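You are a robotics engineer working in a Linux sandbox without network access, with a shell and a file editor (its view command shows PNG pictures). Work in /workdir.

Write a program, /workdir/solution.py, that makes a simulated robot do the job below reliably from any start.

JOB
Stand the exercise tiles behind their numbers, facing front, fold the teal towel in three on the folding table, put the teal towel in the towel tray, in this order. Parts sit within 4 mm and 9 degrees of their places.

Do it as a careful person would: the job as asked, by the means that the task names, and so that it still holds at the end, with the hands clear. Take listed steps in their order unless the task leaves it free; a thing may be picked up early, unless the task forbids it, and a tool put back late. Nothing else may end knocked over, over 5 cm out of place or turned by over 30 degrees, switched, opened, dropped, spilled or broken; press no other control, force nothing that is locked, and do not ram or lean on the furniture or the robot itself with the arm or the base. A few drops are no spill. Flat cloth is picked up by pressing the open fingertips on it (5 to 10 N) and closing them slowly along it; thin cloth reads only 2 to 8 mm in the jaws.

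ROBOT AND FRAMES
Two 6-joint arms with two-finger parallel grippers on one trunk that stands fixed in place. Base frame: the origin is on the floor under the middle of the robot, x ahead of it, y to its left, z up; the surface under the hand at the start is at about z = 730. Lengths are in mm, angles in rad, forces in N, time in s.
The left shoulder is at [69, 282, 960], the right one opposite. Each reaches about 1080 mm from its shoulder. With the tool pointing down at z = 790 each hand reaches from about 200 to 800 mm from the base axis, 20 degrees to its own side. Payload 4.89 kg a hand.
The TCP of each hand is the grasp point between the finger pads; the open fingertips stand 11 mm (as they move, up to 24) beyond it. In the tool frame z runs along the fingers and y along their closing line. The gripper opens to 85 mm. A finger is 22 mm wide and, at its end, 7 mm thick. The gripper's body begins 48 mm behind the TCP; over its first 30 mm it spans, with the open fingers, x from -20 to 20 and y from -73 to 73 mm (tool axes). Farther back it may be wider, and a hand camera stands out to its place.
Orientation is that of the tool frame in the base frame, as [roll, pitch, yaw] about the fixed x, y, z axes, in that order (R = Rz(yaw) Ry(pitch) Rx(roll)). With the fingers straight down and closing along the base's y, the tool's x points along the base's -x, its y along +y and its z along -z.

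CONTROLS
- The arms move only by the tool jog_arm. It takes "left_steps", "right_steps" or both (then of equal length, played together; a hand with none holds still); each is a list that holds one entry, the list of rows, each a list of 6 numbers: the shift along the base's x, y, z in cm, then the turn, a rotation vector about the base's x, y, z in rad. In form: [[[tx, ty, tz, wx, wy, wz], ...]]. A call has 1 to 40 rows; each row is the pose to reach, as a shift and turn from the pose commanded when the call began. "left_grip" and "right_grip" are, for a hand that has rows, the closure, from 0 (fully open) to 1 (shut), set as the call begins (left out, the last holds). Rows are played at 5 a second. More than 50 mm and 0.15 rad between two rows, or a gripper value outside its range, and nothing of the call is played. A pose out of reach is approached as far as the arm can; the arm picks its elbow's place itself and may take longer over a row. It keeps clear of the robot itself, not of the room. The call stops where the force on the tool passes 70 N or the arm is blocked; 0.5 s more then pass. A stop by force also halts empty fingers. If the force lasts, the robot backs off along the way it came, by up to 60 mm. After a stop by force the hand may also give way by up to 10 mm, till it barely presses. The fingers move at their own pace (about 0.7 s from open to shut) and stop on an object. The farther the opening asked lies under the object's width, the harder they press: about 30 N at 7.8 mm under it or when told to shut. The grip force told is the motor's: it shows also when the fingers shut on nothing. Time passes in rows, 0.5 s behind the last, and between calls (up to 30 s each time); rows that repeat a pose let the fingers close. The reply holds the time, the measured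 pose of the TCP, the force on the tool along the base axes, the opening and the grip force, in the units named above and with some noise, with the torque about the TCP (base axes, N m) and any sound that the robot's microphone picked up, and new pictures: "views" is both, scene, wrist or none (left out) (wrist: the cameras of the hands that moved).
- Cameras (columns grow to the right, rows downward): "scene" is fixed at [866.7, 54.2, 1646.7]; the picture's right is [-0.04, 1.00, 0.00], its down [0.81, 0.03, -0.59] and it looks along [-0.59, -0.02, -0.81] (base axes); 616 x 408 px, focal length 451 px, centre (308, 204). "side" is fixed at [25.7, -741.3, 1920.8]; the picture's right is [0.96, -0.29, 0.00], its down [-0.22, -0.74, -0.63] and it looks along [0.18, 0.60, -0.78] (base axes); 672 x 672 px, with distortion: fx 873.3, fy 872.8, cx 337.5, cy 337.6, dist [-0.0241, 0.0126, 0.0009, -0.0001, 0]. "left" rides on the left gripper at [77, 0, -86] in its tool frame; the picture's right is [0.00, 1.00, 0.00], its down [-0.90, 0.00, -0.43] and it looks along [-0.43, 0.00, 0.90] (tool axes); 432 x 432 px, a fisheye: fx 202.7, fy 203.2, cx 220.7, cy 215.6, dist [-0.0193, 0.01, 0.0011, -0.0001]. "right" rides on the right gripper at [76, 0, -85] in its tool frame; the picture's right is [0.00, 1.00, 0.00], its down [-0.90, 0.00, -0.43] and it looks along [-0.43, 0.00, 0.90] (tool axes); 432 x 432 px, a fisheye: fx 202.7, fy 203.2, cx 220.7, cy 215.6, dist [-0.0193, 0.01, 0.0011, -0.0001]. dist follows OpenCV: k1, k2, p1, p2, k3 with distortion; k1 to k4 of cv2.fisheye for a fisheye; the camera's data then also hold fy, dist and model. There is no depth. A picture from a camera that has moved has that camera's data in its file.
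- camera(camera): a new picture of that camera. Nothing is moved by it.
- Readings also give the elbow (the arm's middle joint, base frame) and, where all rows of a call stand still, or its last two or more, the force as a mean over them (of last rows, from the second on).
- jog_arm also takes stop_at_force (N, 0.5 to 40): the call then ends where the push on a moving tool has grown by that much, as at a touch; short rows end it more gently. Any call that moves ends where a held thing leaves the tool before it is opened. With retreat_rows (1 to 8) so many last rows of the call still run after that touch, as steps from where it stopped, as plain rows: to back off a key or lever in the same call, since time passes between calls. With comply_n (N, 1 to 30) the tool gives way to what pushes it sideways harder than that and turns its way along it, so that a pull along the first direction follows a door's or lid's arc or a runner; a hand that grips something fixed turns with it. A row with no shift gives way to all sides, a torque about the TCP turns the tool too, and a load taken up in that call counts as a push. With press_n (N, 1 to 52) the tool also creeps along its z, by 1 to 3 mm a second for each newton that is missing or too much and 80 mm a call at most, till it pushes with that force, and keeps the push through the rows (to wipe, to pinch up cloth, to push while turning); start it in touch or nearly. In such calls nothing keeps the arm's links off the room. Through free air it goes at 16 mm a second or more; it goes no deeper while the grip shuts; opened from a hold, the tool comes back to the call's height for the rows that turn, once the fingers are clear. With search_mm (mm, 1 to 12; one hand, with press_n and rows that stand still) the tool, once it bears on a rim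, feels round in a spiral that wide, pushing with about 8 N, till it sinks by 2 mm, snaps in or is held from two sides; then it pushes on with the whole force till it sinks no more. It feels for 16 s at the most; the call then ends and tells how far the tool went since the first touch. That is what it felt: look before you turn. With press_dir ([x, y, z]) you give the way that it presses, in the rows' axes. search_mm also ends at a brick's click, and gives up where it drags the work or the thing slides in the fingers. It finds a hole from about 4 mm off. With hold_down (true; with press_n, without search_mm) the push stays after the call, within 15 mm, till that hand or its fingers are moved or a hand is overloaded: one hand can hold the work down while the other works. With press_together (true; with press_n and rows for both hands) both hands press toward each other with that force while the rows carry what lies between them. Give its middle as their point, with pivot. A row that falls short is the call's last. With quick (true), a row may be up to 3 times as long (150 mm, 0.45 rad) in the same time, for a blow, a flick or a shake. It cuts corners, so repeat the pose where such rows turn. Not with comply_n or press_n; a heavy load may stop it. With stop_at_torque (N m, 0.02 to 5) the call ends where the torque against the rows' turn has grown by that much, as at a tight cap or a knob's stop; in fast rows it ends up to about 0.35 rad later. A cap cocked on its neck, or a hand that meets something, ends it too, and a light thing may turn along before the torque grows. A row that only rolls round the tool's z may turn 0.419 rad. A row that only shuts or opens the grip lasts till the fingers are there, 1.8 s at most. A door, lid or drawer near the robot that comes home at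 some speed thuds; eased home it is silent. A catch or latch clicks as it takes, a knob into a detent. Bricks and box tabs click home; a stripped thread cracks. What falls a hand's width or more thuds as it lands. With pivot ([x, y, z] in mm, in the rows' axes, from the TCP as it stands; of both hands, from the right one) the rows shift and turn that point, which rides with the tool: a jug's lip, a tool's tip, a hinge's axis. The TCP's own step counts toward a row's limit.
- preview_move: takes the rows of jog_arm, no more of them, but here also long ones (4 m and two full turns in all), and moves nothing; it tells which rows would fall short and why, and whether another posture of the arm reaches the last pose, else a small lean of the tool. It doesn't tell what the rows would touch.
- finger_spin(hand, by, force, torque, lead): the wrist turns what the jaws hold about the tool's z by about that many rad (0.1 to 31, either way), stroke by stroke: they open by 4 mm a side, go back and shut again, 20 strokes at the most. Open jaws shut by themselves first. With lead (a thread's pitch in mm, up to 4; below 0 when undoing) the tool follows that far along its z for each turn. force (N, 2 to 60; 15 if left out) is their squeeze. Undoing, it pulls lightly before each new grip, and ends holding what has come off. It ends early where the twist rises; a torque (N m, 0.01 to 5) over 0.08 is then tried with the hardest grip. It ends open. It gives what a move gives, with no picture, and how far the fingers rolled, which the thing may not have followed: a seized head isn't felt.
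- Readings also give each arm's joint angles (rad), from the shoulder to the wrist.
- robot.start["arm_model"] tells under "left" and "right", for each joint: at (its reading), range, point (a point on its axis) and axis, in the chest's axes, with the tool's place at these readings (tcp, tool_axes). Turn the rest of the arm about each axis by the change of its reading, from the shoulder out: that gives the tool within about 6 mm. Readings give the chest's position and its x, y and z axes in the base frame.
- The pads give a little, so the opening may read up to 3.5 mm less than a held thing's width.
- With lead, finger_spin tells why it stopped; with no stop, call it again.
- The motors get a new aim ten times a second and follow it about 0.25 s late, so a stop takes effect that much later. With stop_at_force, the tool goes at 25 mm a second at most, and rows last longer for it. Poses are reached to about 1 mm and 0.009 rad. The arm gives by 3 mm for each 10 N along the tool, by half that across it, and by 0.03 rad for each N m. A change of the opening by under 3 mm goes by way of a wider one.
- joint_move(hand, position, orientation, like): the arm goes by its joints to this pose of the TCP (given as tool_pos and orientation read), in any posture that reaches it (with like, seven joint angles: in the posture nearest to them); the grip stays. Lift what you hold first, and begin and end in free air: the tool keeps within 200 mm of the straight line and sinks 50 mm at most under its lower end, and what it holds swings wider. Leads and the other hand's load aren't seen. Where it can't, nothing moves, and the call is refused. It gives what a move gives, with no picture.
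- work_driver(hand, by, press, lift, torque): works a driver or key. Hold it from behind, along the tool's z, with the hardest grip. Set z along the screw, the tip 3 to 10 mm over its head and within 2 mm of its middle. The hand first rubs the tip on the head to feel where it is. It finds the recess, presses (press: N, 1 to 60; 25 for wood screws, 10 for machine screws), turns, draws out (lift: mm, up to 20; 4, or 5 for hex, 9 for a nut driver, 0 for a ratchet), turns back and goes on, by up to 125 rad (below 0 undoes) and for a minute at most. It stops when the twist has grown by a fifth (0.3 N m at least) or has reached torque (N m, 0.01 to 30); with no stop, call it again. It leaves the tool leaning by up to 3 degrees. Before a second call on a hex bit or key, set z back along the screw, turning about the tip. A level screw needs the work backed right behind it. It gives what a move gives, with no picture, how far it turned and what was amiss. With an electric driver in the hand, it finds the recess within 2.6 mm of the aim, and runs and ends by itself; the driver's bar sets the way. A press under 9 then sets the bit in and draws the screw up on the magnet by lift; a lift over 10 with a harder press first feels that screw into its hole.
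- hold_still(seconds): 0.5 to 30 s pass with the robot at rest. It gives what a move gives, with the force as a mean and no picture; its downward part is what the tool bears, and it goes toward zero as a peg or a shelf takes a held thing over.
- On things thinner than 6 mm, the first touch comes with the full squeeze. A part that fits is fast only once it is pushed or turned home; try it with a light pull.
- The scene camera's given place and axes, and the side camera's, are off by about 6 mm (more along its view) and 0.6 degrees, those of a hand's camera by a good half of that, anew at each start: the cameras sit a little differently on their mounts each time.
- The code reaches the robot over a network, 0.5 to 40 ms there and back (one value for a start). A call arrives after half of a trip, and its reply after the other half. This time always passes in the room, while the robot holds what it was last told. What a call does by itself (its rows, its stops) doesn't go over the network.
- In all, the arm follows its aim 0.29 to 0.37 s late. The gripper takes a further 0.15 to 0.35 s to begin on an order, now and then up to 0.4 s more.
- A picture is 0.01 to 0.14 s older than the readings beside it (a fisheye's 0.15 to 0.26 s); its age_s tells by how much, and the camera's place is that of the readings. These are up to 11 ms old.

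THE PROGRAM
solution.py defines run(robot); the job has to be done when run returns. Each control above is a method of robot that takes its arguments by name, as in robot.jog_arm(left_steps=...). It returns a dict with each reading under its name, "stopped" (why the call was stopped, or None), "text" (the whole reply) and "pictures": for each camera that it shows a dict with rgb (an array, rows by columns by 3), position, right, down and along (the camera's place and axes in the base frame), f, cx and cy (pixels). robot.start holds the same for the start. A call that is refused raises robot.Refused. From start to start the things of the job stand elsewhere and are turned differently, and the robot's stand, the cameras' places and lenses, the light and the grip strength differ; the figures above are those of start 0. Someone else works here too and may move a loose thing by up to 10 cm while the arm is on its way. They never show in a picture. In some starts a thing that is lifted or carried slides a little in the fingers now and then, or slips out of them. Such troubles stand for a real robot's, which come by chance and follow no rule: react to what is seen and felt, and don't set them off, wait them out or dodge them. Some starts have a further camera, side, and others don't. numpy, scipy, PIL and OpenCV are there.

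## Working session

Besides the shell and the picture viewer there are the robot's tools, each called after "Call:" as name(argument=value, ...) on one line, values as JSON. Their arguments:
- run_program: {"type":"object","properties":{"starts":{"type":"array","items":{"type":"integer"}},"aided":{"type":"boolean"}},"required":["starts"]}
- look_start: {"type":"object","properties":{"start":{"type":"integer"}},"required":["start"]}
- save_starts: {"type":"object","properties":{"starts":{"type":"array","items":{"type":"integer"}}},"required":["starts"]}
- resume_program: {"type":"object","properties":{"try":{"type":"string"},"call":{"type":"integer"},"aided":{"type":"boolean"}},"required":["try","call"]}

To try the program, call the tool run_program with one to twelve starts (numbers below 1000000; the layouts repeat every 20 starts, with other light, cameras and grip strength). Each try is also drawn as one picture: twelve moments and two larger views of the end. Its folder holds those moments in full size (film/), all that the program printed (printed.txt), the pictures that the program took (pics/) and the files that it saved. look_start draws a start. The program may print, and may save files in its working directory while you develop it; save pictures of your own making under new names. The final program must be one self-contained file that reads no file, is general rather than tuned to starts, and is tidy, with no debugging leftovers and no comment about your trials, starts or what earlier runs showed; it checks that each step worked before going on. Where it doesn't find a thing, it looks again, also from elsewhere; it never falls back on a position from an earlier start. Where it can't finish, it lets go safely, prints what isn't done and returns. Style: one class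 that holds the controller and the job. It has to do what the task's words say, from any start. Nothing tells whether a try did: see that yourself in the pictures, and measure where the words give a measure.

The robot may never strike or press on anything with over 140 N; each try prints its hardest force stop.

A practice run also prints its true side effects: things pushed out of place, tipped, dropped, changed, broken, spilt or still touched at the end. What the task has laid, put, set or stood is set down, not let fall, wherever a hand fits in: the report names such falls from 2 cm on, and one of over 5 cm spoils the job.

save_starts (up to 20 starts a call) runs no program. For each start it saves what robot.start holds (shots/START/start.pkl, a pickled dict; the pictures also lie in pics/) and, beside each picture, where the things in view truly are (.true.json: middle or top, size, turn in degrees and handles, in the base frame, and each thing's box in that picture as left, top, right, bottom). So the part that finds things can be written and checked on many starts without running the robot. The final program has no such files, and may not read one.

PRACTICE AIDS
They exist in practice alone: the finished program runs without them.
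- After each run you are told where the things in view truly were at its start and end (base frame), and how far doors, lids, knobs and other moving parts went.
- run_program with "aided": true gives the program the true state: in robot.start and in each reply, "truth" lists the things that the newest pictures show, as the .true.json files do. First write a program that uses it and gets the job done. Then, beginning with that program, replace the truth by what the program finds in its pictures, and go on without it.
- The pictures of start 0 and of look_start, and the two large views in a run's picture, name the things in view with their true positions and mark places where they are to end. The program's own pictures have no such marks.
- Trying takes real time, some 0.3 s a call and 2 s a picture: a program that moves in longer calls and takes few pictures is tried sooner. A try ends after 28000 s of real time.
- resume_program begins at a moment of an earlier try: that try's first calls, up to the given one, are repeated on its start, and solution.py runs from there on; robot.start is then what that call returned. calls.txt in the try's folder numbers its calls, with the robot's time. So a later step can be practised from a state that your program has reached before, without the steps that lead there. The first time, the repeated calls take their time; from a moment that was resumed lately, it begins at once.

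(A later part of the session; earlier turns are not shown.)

```bash
cd /workdir && ls && cat build.sh && wc -l src/* && cat src/00_head* src/10_move*
```

```text
__pycache__
build.sh
crop.py
devlib.py
e1.py
e2.py
e3.py
e4.py
e5.py
e6.py
ed.py
empty.py
inhand.py
inj.py
keep
last.sh
layouts.py
lg.sh
mk.sh
mont.py
off.py
pics
plans.py
runs
shots
solution.py
src
start0
summ.py
t1.py
t10.py
t11.py
t12.py
t13.py
t14.py
t15.py
t16.py
t17.py
t2.py
t3.py
t4.py
t5.py
t6.py
t7.py
t8.py
t9.py
tl.py
tm.py
vis.py
x1.py
x2.py
x3.py
x4.py
x5.py
x6.py
xlib.py
#!/bin/bash
# build.sh [extra file]: development build; build.sh final: without the debugging lines
cd /workdir
if [ "$1" = final ]; then cat src/*.py | grep -v '# DEBUG$' > solution.py
else cat src/*.py $1 > solution.py; fi
python3 -m py_compile solution.py
   61 src/00_head.py
  219 src/10_move.py
  234 src/20_see.py
  235 src/30_tiles.py
  114 src/40_cloth_see.py
  300 src/50_towel.py
   32 src/60_main.py
 1195 total
"""Stand the exercise tiles behind their numbers, fold the towel in three, put it in its tray.

Lengths are in mm and forces in N, in the robot's base frame.
"""
import contextlib
import itertools
import re

import cv2
import numpy as np
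from scipy.ndimage import gaussian_filter1d, map_coordinates, minimum_filter1d
from scipy.optimize import least_squares
from scipy.spatial.transform import Rotation

STEPS = {"tiles": "stand the tiles behind their numbers", "fold": "fold the towel in three",
         "tray": "put the towel in the tray"}
HANDS = ("left", "right")
SIDE = {"left": 1, "right": -1}
UP = np.array([0.0, 0.0, 1.0])
TABLE_Z = 730.0
CLEAR = TABLE_Z + 135  # a hand this high passes over all that stands on the table

# Left arm: its base axis at shoulder height; the wrist's offsets back from the TCP, sideways and inward.
SHOULDER = np.array([60.0, 420.0, 960.0])
WRIST = (242.0, 133.0, 100.0)

# Gripper, in its tool frame.
CAMERA_AT = np.array([77.0, 0.0, -86.0])
FULL_OPENING = 85.0
TIP = 24.0

# Tiles and stand. Their frames: x along the row from 1 to 7, y to the back, z up.
COLOURS = (  # hue, its spread, least saturation, least chroma
    (3, 13, 0.45, 0.22), (26, 12, 0.5, 0.25), (56, 16, 0.33, 0.25), (122, 22, 0.26, 0.11),
    (182, 22, 0.28, 0.12), (221, 22, 0.28, 0.12), (267, 22, 0.28, 0.12))
TILE = np.array([45.0, 8.0, 74.0])
PITCH = 53.0
STAND_TOP = TABLE_Z + 26.0
SLOT_DEPTH = 16.0
LABEL = np.array([31.0, 20.0])
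LABEL_AHEAD = 20.3
TILE_Z = STAND_TOP - SLOT_DEPTH + TILE[2] / 2

# Towel and tray.
TOWEL_HUE, WOOD_HUE = 182, 33
TEAL = 0.27  # the towel's least saturation
LENGTH, WIDTH = 450.0, 300.0
BITE, JAWS = 36.0, 46.0  # a pinch at an edge: the cloth that it takes in, and its opening
STACK_BITE, STACK_JAWS = 46.0, 56.0  # the same for three layers
MARGIN = 14.0  # from a corner to the pinch
CLOTH_Z = TABLE_Z + 4
TRAY, TRAY_RIM, TRAY_FLOOR = np.array([230.0, 340.0]), TABLE_Z + 30, TABLE_Z + 5
MAP_ORIGIN, MAP_CELL, MAP_SHAPE = np.array([60.0, -1000.0]), 2.0, (460, 850)


class Job:
    """The robot's controller and the job that it does."""

    class Failed(Exception):
        """A step cannot be finished."""

    class Missed(Exception):
        """A grasp did not come about; the hands may open where they are."""

    class Slipped(Exception):
        """What a hand held has left it."""

    def __init__(self, robot):
        self.robot = robot
        self.state = robot.start
        self.mounts = {hand: np.zeros(6) for hand in HANDS}
        self.stand = None
        self.tiles = {}
        self.tray = self.front = None
        self.side = np.inf
        self.done = set()
        self.calls, self.file = 0, open("log.txt", "w")  # DEBUG

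    def log(self, *what):  # DEBUG
        with np.printoptions(precision=2, suppress=True, linewidth=250):  # DEBUG
            print(f"[{self.calls} {self.state['time']}]", *what, file=self.file, flush=True)  # DEBUG
 # DEBUG
    def snap(self, name, camera="scene"):  # DEBUG
        if not self.robot.start.get("truth"):  # DEBUG
            return  # DEBUG
        self.calls += 1  # DEBUG
        truth = self.robot.camera(camera=camera).get("truth", [])  # DEBUG
        self.log("snap", name, *[(np.array(t["own_corners"]).astype(int).tolist(), t["top_z"], t["lies_open"]) for t in truth if t["name"] == "teal towel"])  # DEBUG
 # DEBUG
    def mark(self, name):  # DEBUG
        import pickle, base64  # DEBUG
        keep = {k: v for k, v in vars(self).items() if k not in ("robot", "state", "file", "mask", "truth")}  # DEBUG
        open("marks.txt", "a").write(f"{name} {self.calls} {base64.b64encode(pickle.dumps(keep)).decode()}\n")  # DEBUG
        self.log("mark", name)  # DEBUG
 # DEBUG
    # ------------------------------------------------------------------ arms

    def place(self, hand):
        return np.array(self.state[hand + "_tool_pos"], float)

    def axes(self, hand):
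        return Rotation.from_euler("xyz", self.state[hand + "_orientation"]).as_matrix()

    def force(self, hand):
        return np.array(self.state.get(hand + "_mean force", self.state[hand + "_force"]), float)

    def opening(self, hand):
        return self.state[hand + "_grip_width"]

    def holds(self, hand):
        """Whether the fingers stand shut on something; they are never left this narrow on nothing."""
        return 1.0 < self.opening(hand) < 21

    @staticmethod
    def unit(vector):
        vector = np.asarray(vector, float)
        return vector / np.linalg.norm(vector)

    @staticmethod
    def across(ahead):
        return np.array([-ahead[1], ahead[0]])

    @staticmethod
    def turn(axis, degrees):
        return Rotation.from_rotvec(np.asarray(axis, float) * np.radians(degrees)).as_matrix()

    @classmethod
    def down(cls, camera_side):
        """Tool axes with the fingers straight down and the camera on this side."""
        x = cls.unit([camera_side[0], camera_side[1], 0.0])
        return np.stack([x, np.cross(-UP, x), -UP], axis=1)

    @staticmethod
    def bearing(vector):
        return np.degrees(np.arctan2(vector[1], vector[0]))

    @staticmethod
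    def reach(hand, place):
        return np.asarray(place, float) - SHOULDER * [1, SIDE[hand], 1]

    @classmethod
    def heading(cls, hand, place, axes):
        """The camera's bearing, counted without a jump over the range in which the wrist can roll, and that roll."""
        wrist = cls.reach(hand, place) - axes[:, 2] * WRIST[0]
        arm = cls.bearing(wrist) + SIDE[hand] * np.degrees(np.arcsin(min(WRIST[1] / np.hypot(*wrist[:2]), 1)))
        roll = (cls.bearing(axes[:, 0]) - arm) % 360 - 180
        return arm + roll, roll

    @classmethod
    def lean(cls, hand, place, axes, about=None):
        """These axes, leant as little as it takes to bring the wrist into the arm's easy reach."""
        reach = cls.reach(hand, place)
        about = cls.unit(np.cross(UP, reach)) if about is None else about
        for degrees in sorted(range(-39, 40, 3), key=abs):
            leant = cls.turn(about, degrees) @ axes
            wrist = reach - leant[:, 2] * WRIST[0]
            out = wrist[0] ** 2 + wrist[1] ** 2 - WRIST[1] ** 2
            if out > 130 ** 2 and 170 < np.hypot(np.sqrt(out) - WRIST[2], wrist[2]) < 780:
                return leant
        return axes

    @staticmethod
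    def rows(poses, base):
        """Poses as rows from a base pose; their turns run on past half a turn without a jump."""
        rows, last = [], np.zeros(3)
        for place, axes in poses:
            turn = Rotation.from_matrix(axes @ base[1].T).as_rotvec()
            other_way = turn * (1 - 2 * np.pi / max(np.linalg.norm(turn), 1e-9))
            last = min(turn, other_way, key=lambda way: np.linalg.norm(way - last))
            rows.append(np.r_[(place - base[0]) / 10, last].tolist())
        return [rows]

    def jog(self, steps, opening=None, **options):
        """One call of jog_arm; the opening is one for all its hands, or one for each."""
        for hand, rows in steps.items():
            options[hand + "_steps"] = rows
            width = opening.get(hand) if isinstance(opening, dict) else opening
            if width is not None:
                options[hand + "_grip"] = float(np.clip(1 - width / FULL_OPENING, 0, 1))
        self.state = self.robot.jog_arm(**options)
        self.calls += 1  # DEBUG
        self.log("  jog", *[f"{h[0]} {self.place(h)} F{self.force(h)} w{self.opening(h)} g{self.state[h + '_grasp_force']}" for h in steps], (self.state["stopped"] or "")[:150], *[l[:170] for l in self.state["text"].split("\n") if "reach" in l or not l.startswith(("left", "right", "chest", "time", "stopped in row"))])  # DEBUG
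        return self.state["stopped"]

    def interpolate(self, paths, step):
        """Each hand's poses, from where it is through its list of (place, axes or None), in rows of step mm."""
        poses = {hand: [(self.place(hand), self.axes(hand))] for hand in paths}
        for goals in zip(*paths.values()):
            legs = {}
            for hand, (place, axes) in zip(paths, goals):
                start, held = poses[hand][-1]
                axes = held if axes is None else axes
                spin = self.heading(hand, place, axes)[0] - self.heading(hand, start, held)[0]
                tilt = Rotation.from_matrix(axes @ (self.turn(UP, spin) @ held).T).as_rotvec()
                legs[hand] = (start, held, np.asarray(place, float) - start, spin, tilt)
            count = int(np.ceil(max(max(np.linalg.norm(shift) / step, 1,
                                        (np.radians(abs(spin)) + np.linalg.norm(tilt)) / 0.14)
                                    for _, _, shift, spin, tilt in legs.values())))
            for hand, (start, held, shift, spin, tilt) in legs.items():
                poses[hand] += [(start + shift * t,
                                 Rotation.from_rotvec(tilt * t).as_matrix() @ self.turn(UP, spin * t) @ held)
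                                for t in np.arange(1, count + 1) / count]
        return poses

    def travel(self, paths, step=40.0, rest=2, exact=True, **options):
        """Take the hands together through their lists of (place, axes or None), step mm a row.

        Returns why the move was stopped, or None.
        """
        poses = self.interpolate(paths, step)
        for hand in paths:
            poses[hand] += poses[hand][-1:] * rest
        for first in range(1, max(map(len, poses.values())), 40):
            stopped = self.jog({hand: self.rows(poses[hand][first:first + 40], poses[hand][first - 1])
                                for hand in paths}, **options)
            if stopped:
                if "stop_at_force" in options and "as much as was asked" in stopped:
                    return stopped
                raise (self.Slipped if "left the tool" in stopped else self.Failed)(stopped)
        for hand in paths:
            if exact and np.linalg.norm(self.place(hand) - poses[hand][-1][0]) > 10:
                raise self.Failed(f"the {hand} hand does not reach {poses[hand][-1][0].round()}")
        return None

    def move(self, hand, place, axes=None, **options):
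        return self.travel({hand: [(place, axes)]}, **options)

    def settle(self, hand, place, axes, within=0.6):
        """Move, and correct what the joints leave over."""
        self.move(hand, place, axes)
        for _ in range(4):
            if np.linalg.norm((self.place(hand) - place)[:2]) < within:
                break
            self.move(hand, place, axes, rest=1)

    def fly(self, hand, place, axes, clear, **options):
        """Go to a pose by way of a height at which the hand clears what stands on the table."""
        here, place = self.place(hand), np.asarray(place, float)
        path = [([*here[:2], clear], None)] if here[2] < clear - 3 else []
        if place[2] < clear - 3:
            path.append(([*place[:2], clear], axes))
        self.travel({hand: path + [(place, axes)]}, **options)

    def park(self, hand):
        """Take a hand up and over to its own side, out of the other's way."""
        self.fly(hand, [450, 540 if hand == "left" else -560, 1060], self.down([-1, 0]), 1000, rest=0, exact=False)

    def stay(self, hands, rows=3, **options):
        return self.jog({hand: [[[0.0] * 6] * rows] for hand in hands}, **options)

    def touch(self, hand, place, axes=None, force=4.0, step=5.0, **options):
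        """Go gently toward a place; True if the hand met something on the way."""
        return bool(self.move(hand, place, axes, step=step, rest=1, stop_at_force=force, **options))

    def reaches(self, paths):
        """Whether the arms get to the ends of these lists of poses."""
        poses = self.interpolate(paths, 120)
        steps = {hand + "_steps": self.rows(poses[hand][:0:-3][::-1], poses[hand][0]) for hand in paths}
        self.calls += 1  # DEBUG
        text = self.robot.preview_move(**steps)["text"]
        self.log("  preview", text[:300])  # DEBUG
        last = max(len(rows[0]) for rows in steps.values())
        return not re.search(rf"fall short: row [\d, ]*\b{last} \(", text)

    def look(self, hand):
        self.calls += 1  # DEBUG
        reply = self.robot.camera(camera=hand)
        self.truth = reply.get("truth", [])  # DEBUG
        self.log("  look", hand, *[f"{t['name']} {t.get('own_corners', t['centre'])} {t.get('yaw', '')} {t.get('tilt', '')};" for t in self.truth if t["name"] in getattr(self, "watch", ())])  # DEBUG
        return self.develop(hand, reply["pictures"][hand])

    def look_from(self, hand, eye, axes, clear=CLEAR):
        """A picture with the hand's camera at this place."""
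        place = np.asarray(eye, float) - axes @ CAMERA_AT
        if self.holds(hand):
            clear = max(clear, CLEAR + TILE[2] - TIP)
            place[2] = max(place[2], clear)
        self.fly(hand, place, self.lean(hand, place, axes), clear, rest=3, exact=False)
        return self.look(hand)
```

```bash
cd /workdir && cat src/20_see* src/30_tiles*
```

```text
    # ------------------------------------------------------------------ pictures

    def develop(self, name, picture):
        """A picture with its colour cast taken out, as hue and chroma, and its camera."""
        rgb = picture["rgb"].astype(np.float32)
        high, low = rgb.max(-1), rgb.min(-1)
        grey = rgb[(high > 110) & (high < 250) & (high - low < 0.2 * high)]
        if len(grey) > 500:
            rgb /= np.median(grey / grey.mean(-1, keepdims=True), axis=0)
        hue, saturation, value = cv2.split(cv2.cvtColor(rgb / 255, cv2.COLOR_RGB2HSV))
        axes = np.stack([picture["right"], picture["down"], picture["along"]], axis=1)
        return dict(picture, name=name, hue=hue, saturation=saturation, value=value,
                    chroma=saturation * value, axes=Rotation.from_matrix(axes).as_matrix())

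    def camera_pose(self, view, mount=None):
        mount = self.mounts[view["name"]] if mount is None else mount
        return (view["position"] + view["axes"] @ mount[:3],
                view["axes"] @ Rotation.from_rotvec(mount[3:]).as_matrix())

    @staticmethod
    def fisheye(view, angle):
        return angle * np.polyval(np.r_[view["dist"][::-1], 1.0], angle * angle)

    def project(self, view, points, mount=None):
        """The pixels at which a hand's camera sees these points."""
        origin, axes = self.camera_pose(view, mount)
        local = (np.asarray(points, float) - origin) @ axes
        across = np.linalg.norm(local[..., :2], axis=-1) + 1e-9
        scale = self.fisheye(view, np.arctan2(across, local[..., 2])) / across
        return local[..., :2] * scale[..., None] * [view["f"], view["fy"]] + [view["cx"], view["cy"]]

    def rays(self, view, pixels):
        """The camera's place, and the directions in which it sees these pixels."""
        origin, axes = self.camera_pose(view)
        flat = (np.asarray(pixels, float) - [view["cx"], view["cy"]]) / [view["f"], view["fy"]]
        radius = np.linalg.norm(flat, axis=-1, keepdims=True) + 1e-9
        angles = np.linspace(0, 1.6, 400)
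        angle = np.interp(radius, self.fisheye(view, angles), angles)
        return origin, np.concatenate([flat / radius * np.sin(angle), np.cos(angle)], -1) @ axes.T

    def on_level(self, view, pixels, z):
        """The points at height z that these pixels show."""
        origin, rays = self.rays(view, pixels)
        return origin + rays * (z - origin[2]) / np.minimum(rays[..., 2:], -0.05)

    @staticmethod
    def sample(image, pixels):
        return map_coordinates(image, [pixels[..., 1], pixels[..., 0]], order=1)

    @staticmethod
    def near_hue(view, hue, spread):
        return np.exp(-(((view["hue"] - hue + 180) % 360 - 180) / spread) ** 4)

    def colour(self, view, number):
        """How strongly each pixel has the colour of this tile (0 for tile 1)."""
        if number not in view:
            view[number] = view["chroma"] * self.near_hue(view, *COLOURS[number][:2])
        return view[number]

    def patches(self, view, number, z):
        """Middle, area and outline at height z of each patch in a tile's colour."""
        mask = (view["saturation"] > COLOURS[number][2]) & (self.colour(view, number) > COLOURS[number][3])
        mask = cv2.morphologyEx(mask.astype(np.uint8), cv2.MORPH_CLOSE, np.ones((3, 3)))
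        found = []
        for contour in cv2.findContours(mask, cv2.RETR_EXTERNAL, cv2.CHAIN_APPROX_NONE)[0]:
            if len(contour) < 10:
                continue
            outline = self.on_level(view, cv2.convexHull(contour)[:, 0], z)
            moments = cv2.moments(outline[:, :2].astype(np.float32))
            if moments["m00"] > 60:
                middle = np.array([moments["m10"], moments["m01"], z * moments["m00"]]) / moments["m00"]
                found.append((middle, moments["m00"], outline))
        return found

    def edges(self, view, image, points, outward, reach, faint):
        """Where paint ends near these points of an outline: which points, pixels, normals."""
        pixels = self.project(view, points)
        tangent = self.project(view, points + np.cross(outward, points - self.camera_pose(view)[0]) * 1e-3) - pixels
        normal = tangent[:, ::-1] * [1, -1] / (np.linalg.norm(tangent, axis=1, keepdims=True) + 1e-9)
        normal *= np.sign(np.sum(normal * (self.project(view, points + outward) - pixels), 1))[:, None]
        steps = np.arange(-reach - 2, reach + 2.01, 0.25)
        profile = self.sample(image, pixels[:, None] + normal[:, None] * steps[:, None])
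        inner, outer = profile[:, :-12], profile[:, 12:]
        fall = (inner - outer) * (1 - 0.3 * np.abs(steps[6:-6]) / reach) * (outer < 0.6 * inner)
        rows, best = np.arange(len(points)), fall.argmax(1)
        inner, outer = inner[rows, best], outer[rows, best]
        window = profile[rows[:, None], best[:, None] + np.arange(13)]
        share = np.clip((window - outer[:, None]) / (inner - outer + 1e-6)[:, None], 0, 1)
        offset = steps[best] + 0.25 * (share.sum(1) - 0.5)
        seen = (fall[rows, best] > faint) & (np.abs(offset) < reach)
        seen &= np.linalg.norm(pixels - [view["cx"], view["cy"]], axis=1) < 0.47 * image.shape[0]
        return seen, (pixels + normal * offset[:, None])[seen], normal[seen]

    @staticmethod
    def shifted(pose, change):
        """A pose (place, axes) after a shift and a turn in its own frame."""
        return pose[0] + pose[1] @ change[:3], pose[1] @ Rotation.from_rotvec(change[3:6]).as_matrix()

    def fit(self, views, outline, pose, slack, calibrate=None, reaches=(6, 3, 2), faint=0.06):
        """Fit a thing's pose, and a camera's seat if one is named, to the colour edges in views.

        outline(eye) gives, for an eye in the thing's frame, (tile number, points, outward
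        directions); slack says how far each of the six numbers of the pose may be off.
        Returns the pose and the share of the outline that lies on an edge.
        """
        scale = np.r_[slack, 1.0, 4.0, 4.0, 4.0, 0.008, 0.008, 0.008]
        x = np.zeros(13 if calibrate else 7)
        if calibrate:
            x[7:] = self.mounts[calibrate] / scale[7:]
        for reach in reaches:
            place, axes = self.shifted(pose, x[:6] * scale[:6])
            matches, total = [], 0
            for view in views:
                for number, points, outward in outline((self.camera_pose(view)[0] - place) @ axes):
                    seen, pixels, normal = self.edges(view, self.colour(view, number),
                                                      place + points @ axes.T, outward @ axes.T, reach, faint)
                    matches.append((view, points[seen], pixels, normal))
                    total += len(points)
            matches = [(view, *(np.concatenate([m[i] for m in matches if m[0] is view]) for i in (1, 2, 3)))
                       for view in views if any(m[0] is view for m in matches)]
            if sum(len(m[1]) for m in matches) < 4:
                return pose, 0.0

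            def misses(x):
                place, axes = self.shifted(pose, x[:6] * scale[:6])
                return np.concatenate([
                    np.sum((self.project(view, place + points @ axes.T,
                                         x[7:] * scale[7:] if view["name"] == calibrate else None)
                            - pixels) * normal, 1) + 0.3 * x[6]
                    for view, points, pixels, normal in matches])

            def cost(x):
                miss = misses(x)
                return np.r_[2 * miss / (1 + (miss * 2 / reach) ** 2) ** 0.25, x]

            x = least_squares(cost, x, max_nfev=12).x
            if calibrate:
                self.mounts[calibrate] = x[7:] * scale[7:]
        self.rms = np.sqrt(np.mean(np.minimum(misses(x) ** 2, 1))), x[6] * 0.3  # DEBUG
        return self.shifted(pose, x[:6] * scale[:6]), np.sum(np.abs(misses(x)) < 1.0) / total

    # ------------------------------------------------------------------ stand and tiles in pictures

    @staticmethod
    def level_axes(along):
        """Upright axes whose x runs in this direction on the table."""
        x = np.array([along[0], along[1], 0.0]) / np.hypot(along[0], along[1])
        return np.stack([x, np.cross(UP, x), UP], axis=1)

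    @staticmethod
    def label_outline(numbers):
        """The labels' edges in the stand's frame, whose origin is the mouth of the middle slot."""
        rim = [((side * LABEL[0] / 2, y, 0), (side, 0, 0)) for side in (-1, 1) for y in (-6, -2, 2, 6)]
        rim += [((x, side * LABEL[1] / 2, 0), (0, side, 0)) for side in (-1, 1) for x in (-11, -8.5, 8.5, 11)]
        points, outward = np.array(rim, float).transpose(1, 0, 2)
        return lambda eye: [(n, points + [(n - 3) * PITCH, -LABEL_AHEAD, 0], outward) for n in numbers]

    def spot_stand(self, view):
        """The stand's pose from the row of coloured labels, or of the tiles that stand behind them; or None."""
        best, score = None, 0.3
        for z, ahead, largest in ((STAND_TOP, LABEL_AHEAD, 1000), (TILE_Z + 10, 0, 9000)):
            spots = [(n, middle) for n in range(7) for middle, area, _ in self.patches(view, n, z)
                     if 200 < area < largest]
            rows = [[(n, at) for n, at in spots if np.linalg.norm(at - at_a - (at_b - at_a) * (n - a) / (b - a)) < 7]
                    for (a, at_a), (b, at_b) in itertools.combinations(spots, 2)
                    if a != b and abs(np.linalg.norm(at_b - at_a) / (b - a) / PITCH - 1) < 0.1]
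            row = max(rows, key=len, default=[])
            if len(row) < 3:
                continue
            along, middle = np.polyfit([n - 3 for n, _ in row], [at for _, at in row], 1)
            axes = self.level_axes(along)
            pose = np.r_[middle[:2], STAND_TOP] + axes[:, 1] * ahead, axes
            pose, share = self.fit([view], self.label_outline(range(7)), pose,
                                   [10, 10, 0.01, 0.001, 0.001, 0.05], reaches=(8, 4, 2))
            if share > score:
                best, score = pose, share
        self.score = score  # DEBUG
        return best

    @staticmethod
    def tile_outline(number, sunk=0.0):
        """The edges of a tile that an eye sees against other things, down to where it is sunk."""
        low, high = -TILE / 2 + UP * sunk, TILE / 2

        def outline(eye):
            points, outward = [], []
            for along in range(3):
                a, b = (along + 1) % 3, (along + 2) % 3
                for side_a, side_b in itertools.product((-1, 1), repeat=2):
                    edge, out = np.zeros(3), np.zeros(3)
                    edge[a], edge[b] = (high if side_a > 0 else low)[a], (high if side_b > 0 else low)[b]
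                    shows = side_a * (eye[a] - edge[a]) > 0, side_b * (eye[b] - edge[b]) > 0
                    if shows[0] == shows[1] or (sunk and edge[2] < 0):
                        continue
                    out[a], out[b] = side_a, side_b
                    for t in np.linspace(low[along] + 2, high[along] - 2, (8, 4, 8)[along]):
                        edge[along] = t
                        sight = edge - eye
                        normal = np.cross(np.eye(3)[along], sight)
                        points.append(edge.copy())
                        outward.append(normal * np.sign(normal @ out) / np.linalg.norm(normal))
            return [(number, np.array(points), np.array(outward))]

        return outline

    def print_on(self, view, number, pose):
        """The share of the tile's face toward the camera that is print rather than its own colour."""
        place, axes = pose
        side = np.sign((self.camera_pose(view)[0] - place) @ axes[:, 1])
        face = [(x, side * TILE[1] / 2, z) for x in range(-17, 18) for z in range(-8, 31)]
        saturation = self.sample(view["saturation"], self.project(view, place + np.array(face) @ axes.T))
        return np.mean(saturation < 0.75 * np.percentile(saturation, 85))

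    def spot_tile(self, view, number):
        """The pose of a tile that stands upright in a slot, or None."""
        label = self.stand[0] + self.stand[1] @ [(number - 3) * PITCH, -LABEL_AHEAD, 0]
        label_seen = self.on_level(view, self.project(view, label), TILE_Z + 15)
        best, score = None, 0.5
        for middle, area, outline in self.patches(view, number, TILE_Z + 15):
            if not 200 < area < 9000 or np.linalg.norm(middle - label_seen) < 8:
                continue
            guesses = [self.tiles[number][1]] if number in self.tiles else [self.stand[1]]
            _, (length, width), angle = cv2.minAreaRect(outline[:, :2].astype(np.float32))
            if max(length, width) > 2 * min(length, width):
                along = self.turn(UP, angle + (90 if width > length else 0))[:, 0]
                guesses.append(self.level_axes(along * np.sign(along @ guesses[0][:, 0])))
            for axes in guesses:
                pose, share = self.fit([view], self.tile_outline(number, SLOT_DEPTH),
                                       (middle - UP * 15, axes), [10, 10, 0.01, 0.001, 0.001, 0.15], reaches=(8, 4, 2))
                if share > score:
                    best, score = pose, share
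        self.score = score  # DEBUG
        return best

    # ------------------------------------------------------------------ tiles

    def lookouts(self, hand, near=None):
        """Pictures of the table: from above a place if one is given, then from all over."""
        side = 1 if hand == "left" else -1
        eyes = [(500, 170, 1150), (480, -100, 1120), (600, 350, 1120), (350, 250, 1150), (620, 0, 1100)]
        eyes = [(x, y * side, z) for x, y, z in eyes]
        if near is not None:
            eyes.insert(0, (near[0] - 50, near[1], 1040))
        for eye in eyes:
            yield self.look_from(hand, eye, self.down([-1, 0]))

    def find_stand(self, calibrate=False):
        """Find the stand; with calibrate, also how the left camera sits on its mount."""
        for view in self.lookouts("left", self.stand and self.stand[0]):
            rough = self.spot_stand(view)
            if rough is None:
                continue
            middle, (along, back, _) = rough[0] - rough[1][:, 1] * LABEL_AHEAD, rough[1].T
            stations = [(middle + UP * 195, self.down(along))]
            if calibrate:
                stations = [(middle - along * 60 + UP * 195, self.down(-along)),
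                            (middle - back * 45 + UP * 245, self.turn(along, 15) @ self.down(-back)),
                            (middle + UP * 195, self.down(-back)),
                            (middle + along * 60 + UP * 195, self.down(along))]
            views = [view] + [self.look_from("left", *station) for station in stations]
            mount = self.mounts["left"]
            pose, share = self.fit(views, self.label_outline(range(7)), self.spot_stand(views[-1]) or rough,
                                   [10, 10, 0.5, 0.001, 0.001, 0.05], "left" if calibrate else None, (8, 4, 2, 2))
            self.log("stand", pose[0], pose[1][:, 0], share, self.mounts["left"] * [1, 1, 1, 57, 57, 57])  # DEBUG
            if share > 0.55:
                self.stand = pose
                return view
            self.mounts["left"] = mount
        raise self.Failed("the stand is not to be seen")

    def slot(self, number):
        """The pose of a tile that stands in its slot."""
        place, axes = self.stand
        return place * [1, 1, 0] + axes[:, 0] * (number - 3) * PITCH + UP * TILE_Z, axes

    def in_place(self, number, pose):
        """Whether a tile that is seen in this pose sits in its slot, which leaves it about 1 mm of play."""
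        place, axes = self.slot(number)
        return np.linalg.norm(pose[0] - place) < 6 and Rotation.from_matrix(pose[1] @ axes.T).magnitude() < np.radians(9)

    def find_tile(self, number):
        """A tile's pose as seen from straight above it."""
        lookouts = self.lookouts("left", self.stand[0] + self.stand[1][:, 1] * 60)
        pose = self.tiles.get(number)
        for _ in range(10):
            if pose is None:
                view = next(lookouts, None)
                if view is None:
                    break
                pose = self.spot_tile(view, number)
                continue
            self.tiles[number] = last = pose
            view = self.look_from("left", pose[0] + UP * 173, self.down(pose[1][:, 0]))
            pose = self.spot_tile(view, number)
            self.log("tile", number + 1, pose and pose[0], self.score)  # DEBUG
            if pose is not None and np.linalg.norm(pose[0] - last[0]) < 20 and self.score > 0.7:
                self.tiles[number] = pose
                self.side = min(self.side, pose[0][1] - PITCH / 2 - 5)
                return pose
        raise self.Failed(f"tile {number + 1} is not to be seen")

    def in_tool(self, hand, pose):
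        return (pose[0] - self.place(hand)) @ self.axes(hand), self.axes(hand).T @ pose[1]

    def from_tool(self, hand, pose):
        return self.place(hand) + self.axes(hand) @ pose[0], self.axes(hand) @ pose[1]

    def pick_tile(self, number, pose):
        """Take an upright tile by its top; its pose in the tool's frame, or None."""
        axes = self.down(pose[1][:, 0])
        grip = pose[0] + UP * (TILE[2] / 2 - 11)
        self.fly("left", grip + UP * 45, axes, grip[2] + 45, opening=32)
        seen, share = self.fit([self.look("left")], self.tile_outline(number, 68), pose,
                               [3, 3, 0.01, 0.001, 0.001, 0.05], reaches=(4, 2))
        self.log("check", seen[0] - pose[0], share)  # DEBUG
        if share < 0.5 or np.linalg.norm(seen[0] - pose[0]) > 3:
            return None
        if not self.touch("left", grip, axes):
            self.settle("left", grip, axes, 1.3)
            self.stay(["left"], 5, opening=0)
            if 3 < self.opening("left") < 11:
                place, _ = self.in_tool("left", pose)
                return place * [1, 0, 1], np.diag([1.0, -1.0, -1.0])
        self.let_go("left", 32)
        return None

    def let_go(self, hand, opening, rise=55):
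        self.stay([hand], 4, opening=opening)
        self.move(hand, self.place(hand) + UP * rise, rest=0)

    @staticmethod
    def over(goal, held, height=SLOT_DEPTH + 16):
        """The hand's pose that holds the tile this far above a pose."""
        axes = goal[1] @ held[1].T
        return goal[0] + UP * height - axes @ held[0], axes

    def carry_tile(self, goal, held):
        """Bring the held tile over a slot, by the lane behind the stand."""
        back = self.stand[1][:, 1]
        place, axes = self.over(goal, held)
        lane = place + back * (42 + (self.stand[0] - goal[0]) @ back)
        start = np.array([*self.place("left")[:2], lane[2]])
        self.move("left", start, step=15, rest=0)
        self.travel({"left": [(start + back * ((lane - start) @ back), axes), (lane, axes), (place, axes)]},
                    step=25, rest=3)

    def held_tile(self, view, number, held):
        """The tile's pose in the tool's frame, from where its foot and its top end in the picture."""
        ends = [((x, y, z), (np.sign(x), 0, np.sign(z) * 0.5)) for y in (-1.5, -0.5, 0.5, 1.5)
                for x, z in ((TILE[0] / 2, -TILE[2] / 2), (0.7 - TILE[0] / 2, TILE[2] / 2 - 0.7))]
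        points, outward = np.array(ends).transpose(1, 0, 2)
        pose, share = self.fit([view], lambda eye: [(number, points, outward)], self.from_tool("left", held),
                               [2, 0.01, 4, 0.001, 0.07, 0.001], reaches=(18, 4), faint=0.025)
        seen = self.in_tool("left", pose)
        self.log("held", seen[0] - held[0], Rotation.from_matrix(seen[1] @ held[1].T).as_rotvec()[1] * 57, share, "at", pose[0], [(t["centre"], t["tilt"]) for t in self.truth if t["name"] == "exercise tile" and np.linalg.norm(t["centre"] - pose[0]) < 25])  # DEBUG
        return seen if share > 0.7 and np.linalg.norm(self.foot(seen) - self.foot(held)) > 2.8 else held

    @staticmethod
    def foot(pose):
        return pose[0] - pose[1][:, 2] * TILE[2] / 2

    def feel_into_slot(self, goal, held):
        """Put one corner of the tile in, slide till the other drops, and push it home; True if it went."""
        along, back, _ = goal[1].T
        seat, upright = self.foot(goal), goal[1] @ held[1].T
        leaning = self.turn(back, 5) @ upright
        aim = seat - along * 2.5 - leaning @ self.foot(held)

        def gap():
            return (self.foot(self.from_tool("left", held)) - seat) @ goal[1]

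        self.move("left", aim + UP * (SLOT_DEPTH + 6), leaning, step=8, rest=3)
        free = self.force("left")
        self.touch("left", aim + UP * 7, force=2, step=2)
        self.stay(["left"], 3, press_n=3)
        for _ in range(11):
            push = (self.force("left") - free) @ back
            self.log("   gap", gap(), push)  # DEBUG
            if gap()[2] < 9 or gap()[0] > 3:
                break
            on_rail = gap()[2] > SLOT_DEPTH - 0.5
            step = back * np.clip(0.6 * push - 0.3 * on_rail * gap()[1], -0.8, 0.8) + along * (0.3 if on_rail else 1.0)
            self.move("left", self.place("left") + step, step=1, press_n=3, exact=False)
        if gap()[2] < SLOT_DEPTH - 5:
            below = self.foot(self.from_tool("left", held)) * [1, 1, 0] + UP * (seat[2] - 5) - along * 0.8
            self.touch("left", below - upright @ self.foot(held), upright, step=2.5)
        self.log("in", gap())  # DEBUG
        return gap()[2] < 5

    def set_tile(self, number, held):
        """Stand the held tile in its slot; True if it went in."""
        self.carry_tile(self.slot(number), held)
        for _ in range(6):
            if not self.holds("left"):
                raise self.Slipped("the fingers are empty")
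            view = self.look("left")
            stand, share = self.fit([view], self.label_outline(range(number, min(number + 3, 7))),
                                    self.stand, [3, 3, 0.01, 0.001, 0.001, 0.003])
            self.log("over slot", number + 1, "stand", (stand[0] - self.stand[0]) @ stand[1], share)  # DEBUG
            if share < 0.5:
                self.move("left", self.place("left") + UP * 90)
                self.find_stand()
                self.fly("left", *self.over(self.slot(number), held), CLEAR + 40, rest=3)
                continue
            self.stand, held = stand, self.held_tile(view, number, held)
            if self.feel_into_slot(self.slot(number), held):
                return True
            self.move("left", self.place("left") + UP * 15, step=8, rest=0)
            self.move("left", *self.over(self.slot(number), held), step=8, rest=3)
        self.carry_tile(self.tiles[number], held)
        self.feel_into_slot(self.tiles[number], held)
        return False

    def stray_tiles(self):
        """The tiles that do not stand in their slots with their pictures to the front."""
        for again in (False, True):
            if again:
                self.find_stand()
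            middle, (along, back, _) = self.stand[0], self.stand[1].T
            views = [self.look_from("left", middle - back * ahead + UP * 210, self.turn(along, tilt) @ self.down(-back))
                     for ahead, tilt in ((40, 0), (150, 10))]
            stand, share = self.fit(views, self.label_outline(range(7)), self.stand, [3, 3, 0.01, 0.001, 0.001, 0.01])
            if share > 0.6:
                self.stand = stand
                break
        strays = []
        for number in range(7):
            pose, share = self.fit(views, self.tile_outline(number, SLOT_DEPTH), self.slot(number),
                                   [3, 2, 3, 0.03, 0.03, 0.03], reaches=(5, 3, 2))
            printed = self.print_on(views[1], number, pose)
            self.log("stands", number + 1, (pose[0] - self.slot(number)[0]) @ pose[1], Rotation.from_matrix(pose[1] @ self.stand[1].T).as_rotvec() * 57, round(share, 2), round(printed, 3))  # DEBUG
            if share < 0.5 or not self.in_place(number, pose):
                strays.append(number)
        return strays

    def stand_tile(self, number):
        for _ in range(4):
            pose = self.find_tile(number)
            if self.in_place(number, pose):
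                return
            held = self.pick_tile(number, pose)
            if held is None:
                continue
            try:
                went_in = self.set_tile(number, held)
            except self.Slipped as trouble:
                self.log("SLIPPED", trouble)  # DEBUG
                went_in = False
            self.let_go("left", 28)
            if went_in:
                self.tiles[number] = self.slot(number)
                return

    def stand_tiles(self):
        self.park("right")
        view = self.find_stand(calibrate=True)
        for number in range(7):
            pose = self.spot_tile(view, number)
            if pose is not None:
                self.tiles[number] = pose
        strays = range(7)
        for _ in range(3):
            for number in strays:
                self.stand_tile(number)
            strays = self.stray_tiles()
            if not strays:
                return
        raise self.Failed(f"tiles {[number + 1 for number in strays]} do not stand in their slots")
```

```bash
cd /workdir && cat src/40_cloth_see* src/60_main*
```

```text
    # ------------------------------------------------------------------ towel and tray in pictures

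    def chart(self, view, image, z):
        """An image laid out on the map of the table at height z; nan where the view shows nothing."""
        cells = np.stack(np.indices(MAP_SHAPE), -1) * MAP_CELL + MAP_ORIGIN
        pixels = self.project(view, np.concatenate([cells, np.full((*MAP_SHAPE, 1), z)], -1))
        shown = np.linalg.norm(pixels - [view["cx"], view["cy"]], axis=-1) < 205
        return np.where(shown & (pixels[..., 1] < view["cy"] + 20), self.sample(image, pixels), np.nan)

    def outlines(self, chart, least):
        """Outlines of where a chart is above this level, largest first."""
        mask = (cv2.GaussianBlur(np.nan_to_num(chart), (0, 0), 0.8) > least).astype(np.uint8)
        mask = cv2.morphologyEx(mask, cv2.MORPH_OPEN, np.ones((3, 3)))
        self.mask = mask  # DEBUG
        contours = cv2.findContours(mask, cv2.RETR_EXTERNAL, cv2.CHAIN_APPROX_NONE)[0]
        return [contour[:, 0, ::-1] * MAP_CELL + MAP_ORIGIN
                for contour in sorted(contours, key=cv2.contourArea, reverse=True)]

    @staticmethod
    def area(outline):
        return cv2.contourArea(outline.astype(np.float32))

    @classmethod
    def box(cls, outline):
        """Middle, unit vector most nearly ahead, and size along and across it, of the tightest box."""
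        middle, size, angle = cv2.minAreaRect(outline.astype(np.float32))
        quarters = round(angle / 90)
        ahead = cls.turn(UP, angle - 90 * quarters)[:2, 0]
        return np.array(middle), ahead, np.array(size[::-1] if quarters % 2 else size)

    @staticmethod
    def corners(outline):
        """The outline's pointed places, each with its edges, its place along the outline and a rating."""
        closed = np.vstack([gaussian_filter1d(outline, 1.5, axis=0, mode="wrap")] * 2)[:len(outline) + 1]
        run = np.r_[0, np.cumsum(np.linalg.norm(np.diff(closed, axis=0), axis=1))]
        rim = np.stack([np.interp(np.arange(0, run[-1], 2.0), run, closed[:, k]) for k in (0, 1)], 1)
        before, after = np.roll(rim, 12, 0) - rim, np.roll(rim, -12, 0) - rim
        sense = np.sign(cv2.contourArea(rim.astype(np.float32), oriented=True))
        angle = np.arctan2(sense * (after[:, 0] * before[:, 1] - after[:, 1] * before[:, 0]),
                           np.sum(after * before, 1)) % (2 * np.pi)
        found = []
        for at in np.flatnonzero((angle == minimum_filter1d(angle, 21, mode="wrap")) & (angle < np.radians(135))):
            edges, anchors, bend = [], [], 0.0
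            for way in (-1, 1):
                points = rim[(at + way * np.arange(4, 31)) % len(rim)]
                anchor = points[:16].mean(0)
                edge = np.linalg.svd(points[:16] - anchor)[2][0]
                edges.append(edge * np.sign(edge @ (points[15] - points[0])))
                anchors.append(anchor)
                bend += np.sqrt(np.mean(((points - anchor) @ [edge[1], -edge[0]]) ** 2))
            tip = anchors[0] + edges[0] * np.linalg.lstsq(np.transpose(edges), anchors[1] - anchors[0], rcond=None)[0][0]
            tip = rim[at] + (tip - rim[at]) * min(4.5 / (np.linalg.norm(tip - rim[at]) + 1e-9), 1)
            opening = np.degrees(np.arccos(np.clip(edges[0] @ edges[1], -1, 1)))
            found.append(dict(tip=tip, edges=edges, rim=rim, at=at,
                              flaw=max((opening - 90) / 8, (90 - opening) / 20) + bend / 5))
        return found

    @staticmethod
    def hem(corner, other):
        """The outline from one corner to another by the shorter way: its sense, its length and how much it winds."""
        rim = corner["rim"]
        steps = (other["at"] - corner["at"] + len(rim) // 2) % len(rim) - len(rim) // 2
        points = rim[(corner["at"] + np.sign(steps) * np.arange(6, max(abs(steps) - 6, 12))) % len(rim)]
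        course = np.unwrap(np.arctan2(*np.diff(gaussian_filter1d(points, 2, axis=0, mode="nearest"), axis=0).T))
        return int(steps > 0), 2.0 * abs(steps), np.abs(np.diff(course[::3])).sum()

    def teal(self, view):
        return self.chart(view, view["saturation"] * self.near_hue(view, TOWEL_HUE, 25) * (view["value"] > 0.05), CLOTH_Z)

    def spot_towel(self, views):
        """The outline of the largest thing that is teal in all the views that show it, or None."""
        outlines = self.outlines(np.fmin.reduce([self.teal(view) for view in views]), TEAL)
        return outlines[0] if outlines and self.area(outlines[0]) > 12000 else None

    def still_there(self, view, outline, place):
        """Whether the towel still has this outline round a place."""
        chart, cells = self.teal(view), ((outline - MAP_ORIGIN) / MAP_CELL)[:, ::-1].astype(np.int32)
        expected = cv2.fillPoly(np.zeros(MAP_SHAPE, np.uint8), [cells], 1) > 0
        near = np.linalg.norm(np.stack(np.indices(MAP_SHAPE), -1) * MAP_CELL + MAP_ORIGIN - place, axis=-1) < 90
        wrong = (near & np.isfinite(chart) & ((chart > TEAL) != expected)).astype(np.uint8)
        self.log("still there", *[cv2.erode(wrong, np.ones((k, k))).sum() for k in (1, 3, 5, 7)])  # DEBUG
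        return cv2.erode(wrong, np.ones((6, 6))).sum() < 30

    def flap(self, view, outline):
        """How far the part that is folded back reaches from the far edge: to the shadow under its hem."""
        middle, ahead, size = self.box(outline)
        back, side = np.arange(60, size[0] - 60, 2.0), np.arange(25 - size[1] / 2, size[1] / 2 - 25, 2.0)
        points = middle + (size[0] / 2 - back[:, None, None]) * ahead + side[:, None] * self.across(ahead)
        value = self.sample(view["value"], self.project(view, np.insert(points, 2, CLOTH_Z + 6, axis=-1)))
        value = cv2.GaussianBlur(np.log(value + 1e-3), (0, 0), sigmaX=3, sigmaY=1)
        dark = cv2.morphologyEx(value, cv2.MORPH_BLACKHAT, np.ones((9, 1)))
        self.log("flap", np.median(np.max(back[:, None] * (dark >= 0.7 * dark.max(0)), axis=0)), size, np.median(dark.max(0)))  # DEBUG
        return np.median(np.max(back[:, None] * (dark >= 0.7 * dark.max(0)), axis=0))

    def spot_tray(self, view):
        """The tray's middle, the direction of its short side and whether all of it shows; or None."""
        chart = self.chart(view, view["saturation"] * self.near_hue(view, WOOD_HUE, 16), TRAY_RIM)
        for outline in self.outlines(chart, 0.28)[:5]:
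            outline = cv2.convexHull(outline.astype(np.float32))[:, 0]
            middle, ahead, size = self.box(outline)
            self.log("tray?", middle, ahead, size, self.area(outline) / size.prod())  # DEBUG
            if np.all(np.abs(size - TRAY) < [70, 25]) and self.area(outline) > 0.8 * size.prod():
                return middle, ahead, np.all(np.abs(size - TRAY) < 14)
        return None

    def spot_front(self, view):
        """The x of the table's near edge: where the dark floor gives way to its white top."""
        chart = self.chart(view, view["value"] - 2 * view["chroma"], TABLE_Z)
        last = int((self.tray[0][0] - TRAY[0] / 2 - MAP_ORIGIN[0]) / MAP_CELL)
        rise = np.diff(chart[:last + 1], axis=0)
        shown = np.isfinite(rise)
        rise = np.where(shown, rise, 0).sum(1) / np.maximum(shown.sum(1), 100)
        return MAP_ORIGIN[0] + MAP_CELL * (gaussian_filter1d(rise, 1).argmax() + 0.5)

    # ------------------------------------------------------------------ the whole job

    def give_up(self):
        """Set down whatever the hands hold, and open them."""
        holding = [hand for hand in HANDS if self.holds(hand)]
        if holding:
            drop = min(self.place(hand)[2] for hand in holding) - TABLE_Z - TIP - 10
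            self.travel({hand: [(self.place(hand) - UP * drop, None)] for hand in holding},
                        step=5, stop_at_force=4, exact=False)
            self.release(holding)

    def run(self):
        try:
            self.stand_tiles()
            self.done.add("tiles")
            self.stow_towel()
            self.done.add("tray")
            if self.stray_tiles():
                self.done.discard("tiles")
                self.stand_tiles()
                self.done.add("tiles")
        except (self.Failed, self.Missed, self.Slipped, self.robot.Refused) as trouble:
            print(f"Stopped: {trouble}.")
        for step in (self.give_up, lambda: self.park("right"), lambda: self.park("left")):
            with contextlib.suppress(self.Failed, self.Slipped, self.robot.Refused):
                step()
        missing = [words for step, words in STEPS.items() if step not in self.done]
        print(f"Not done: {'; '.join(missing)}." if missing else "The job is done.")


def run(robot):
    Job(robot).run()
```

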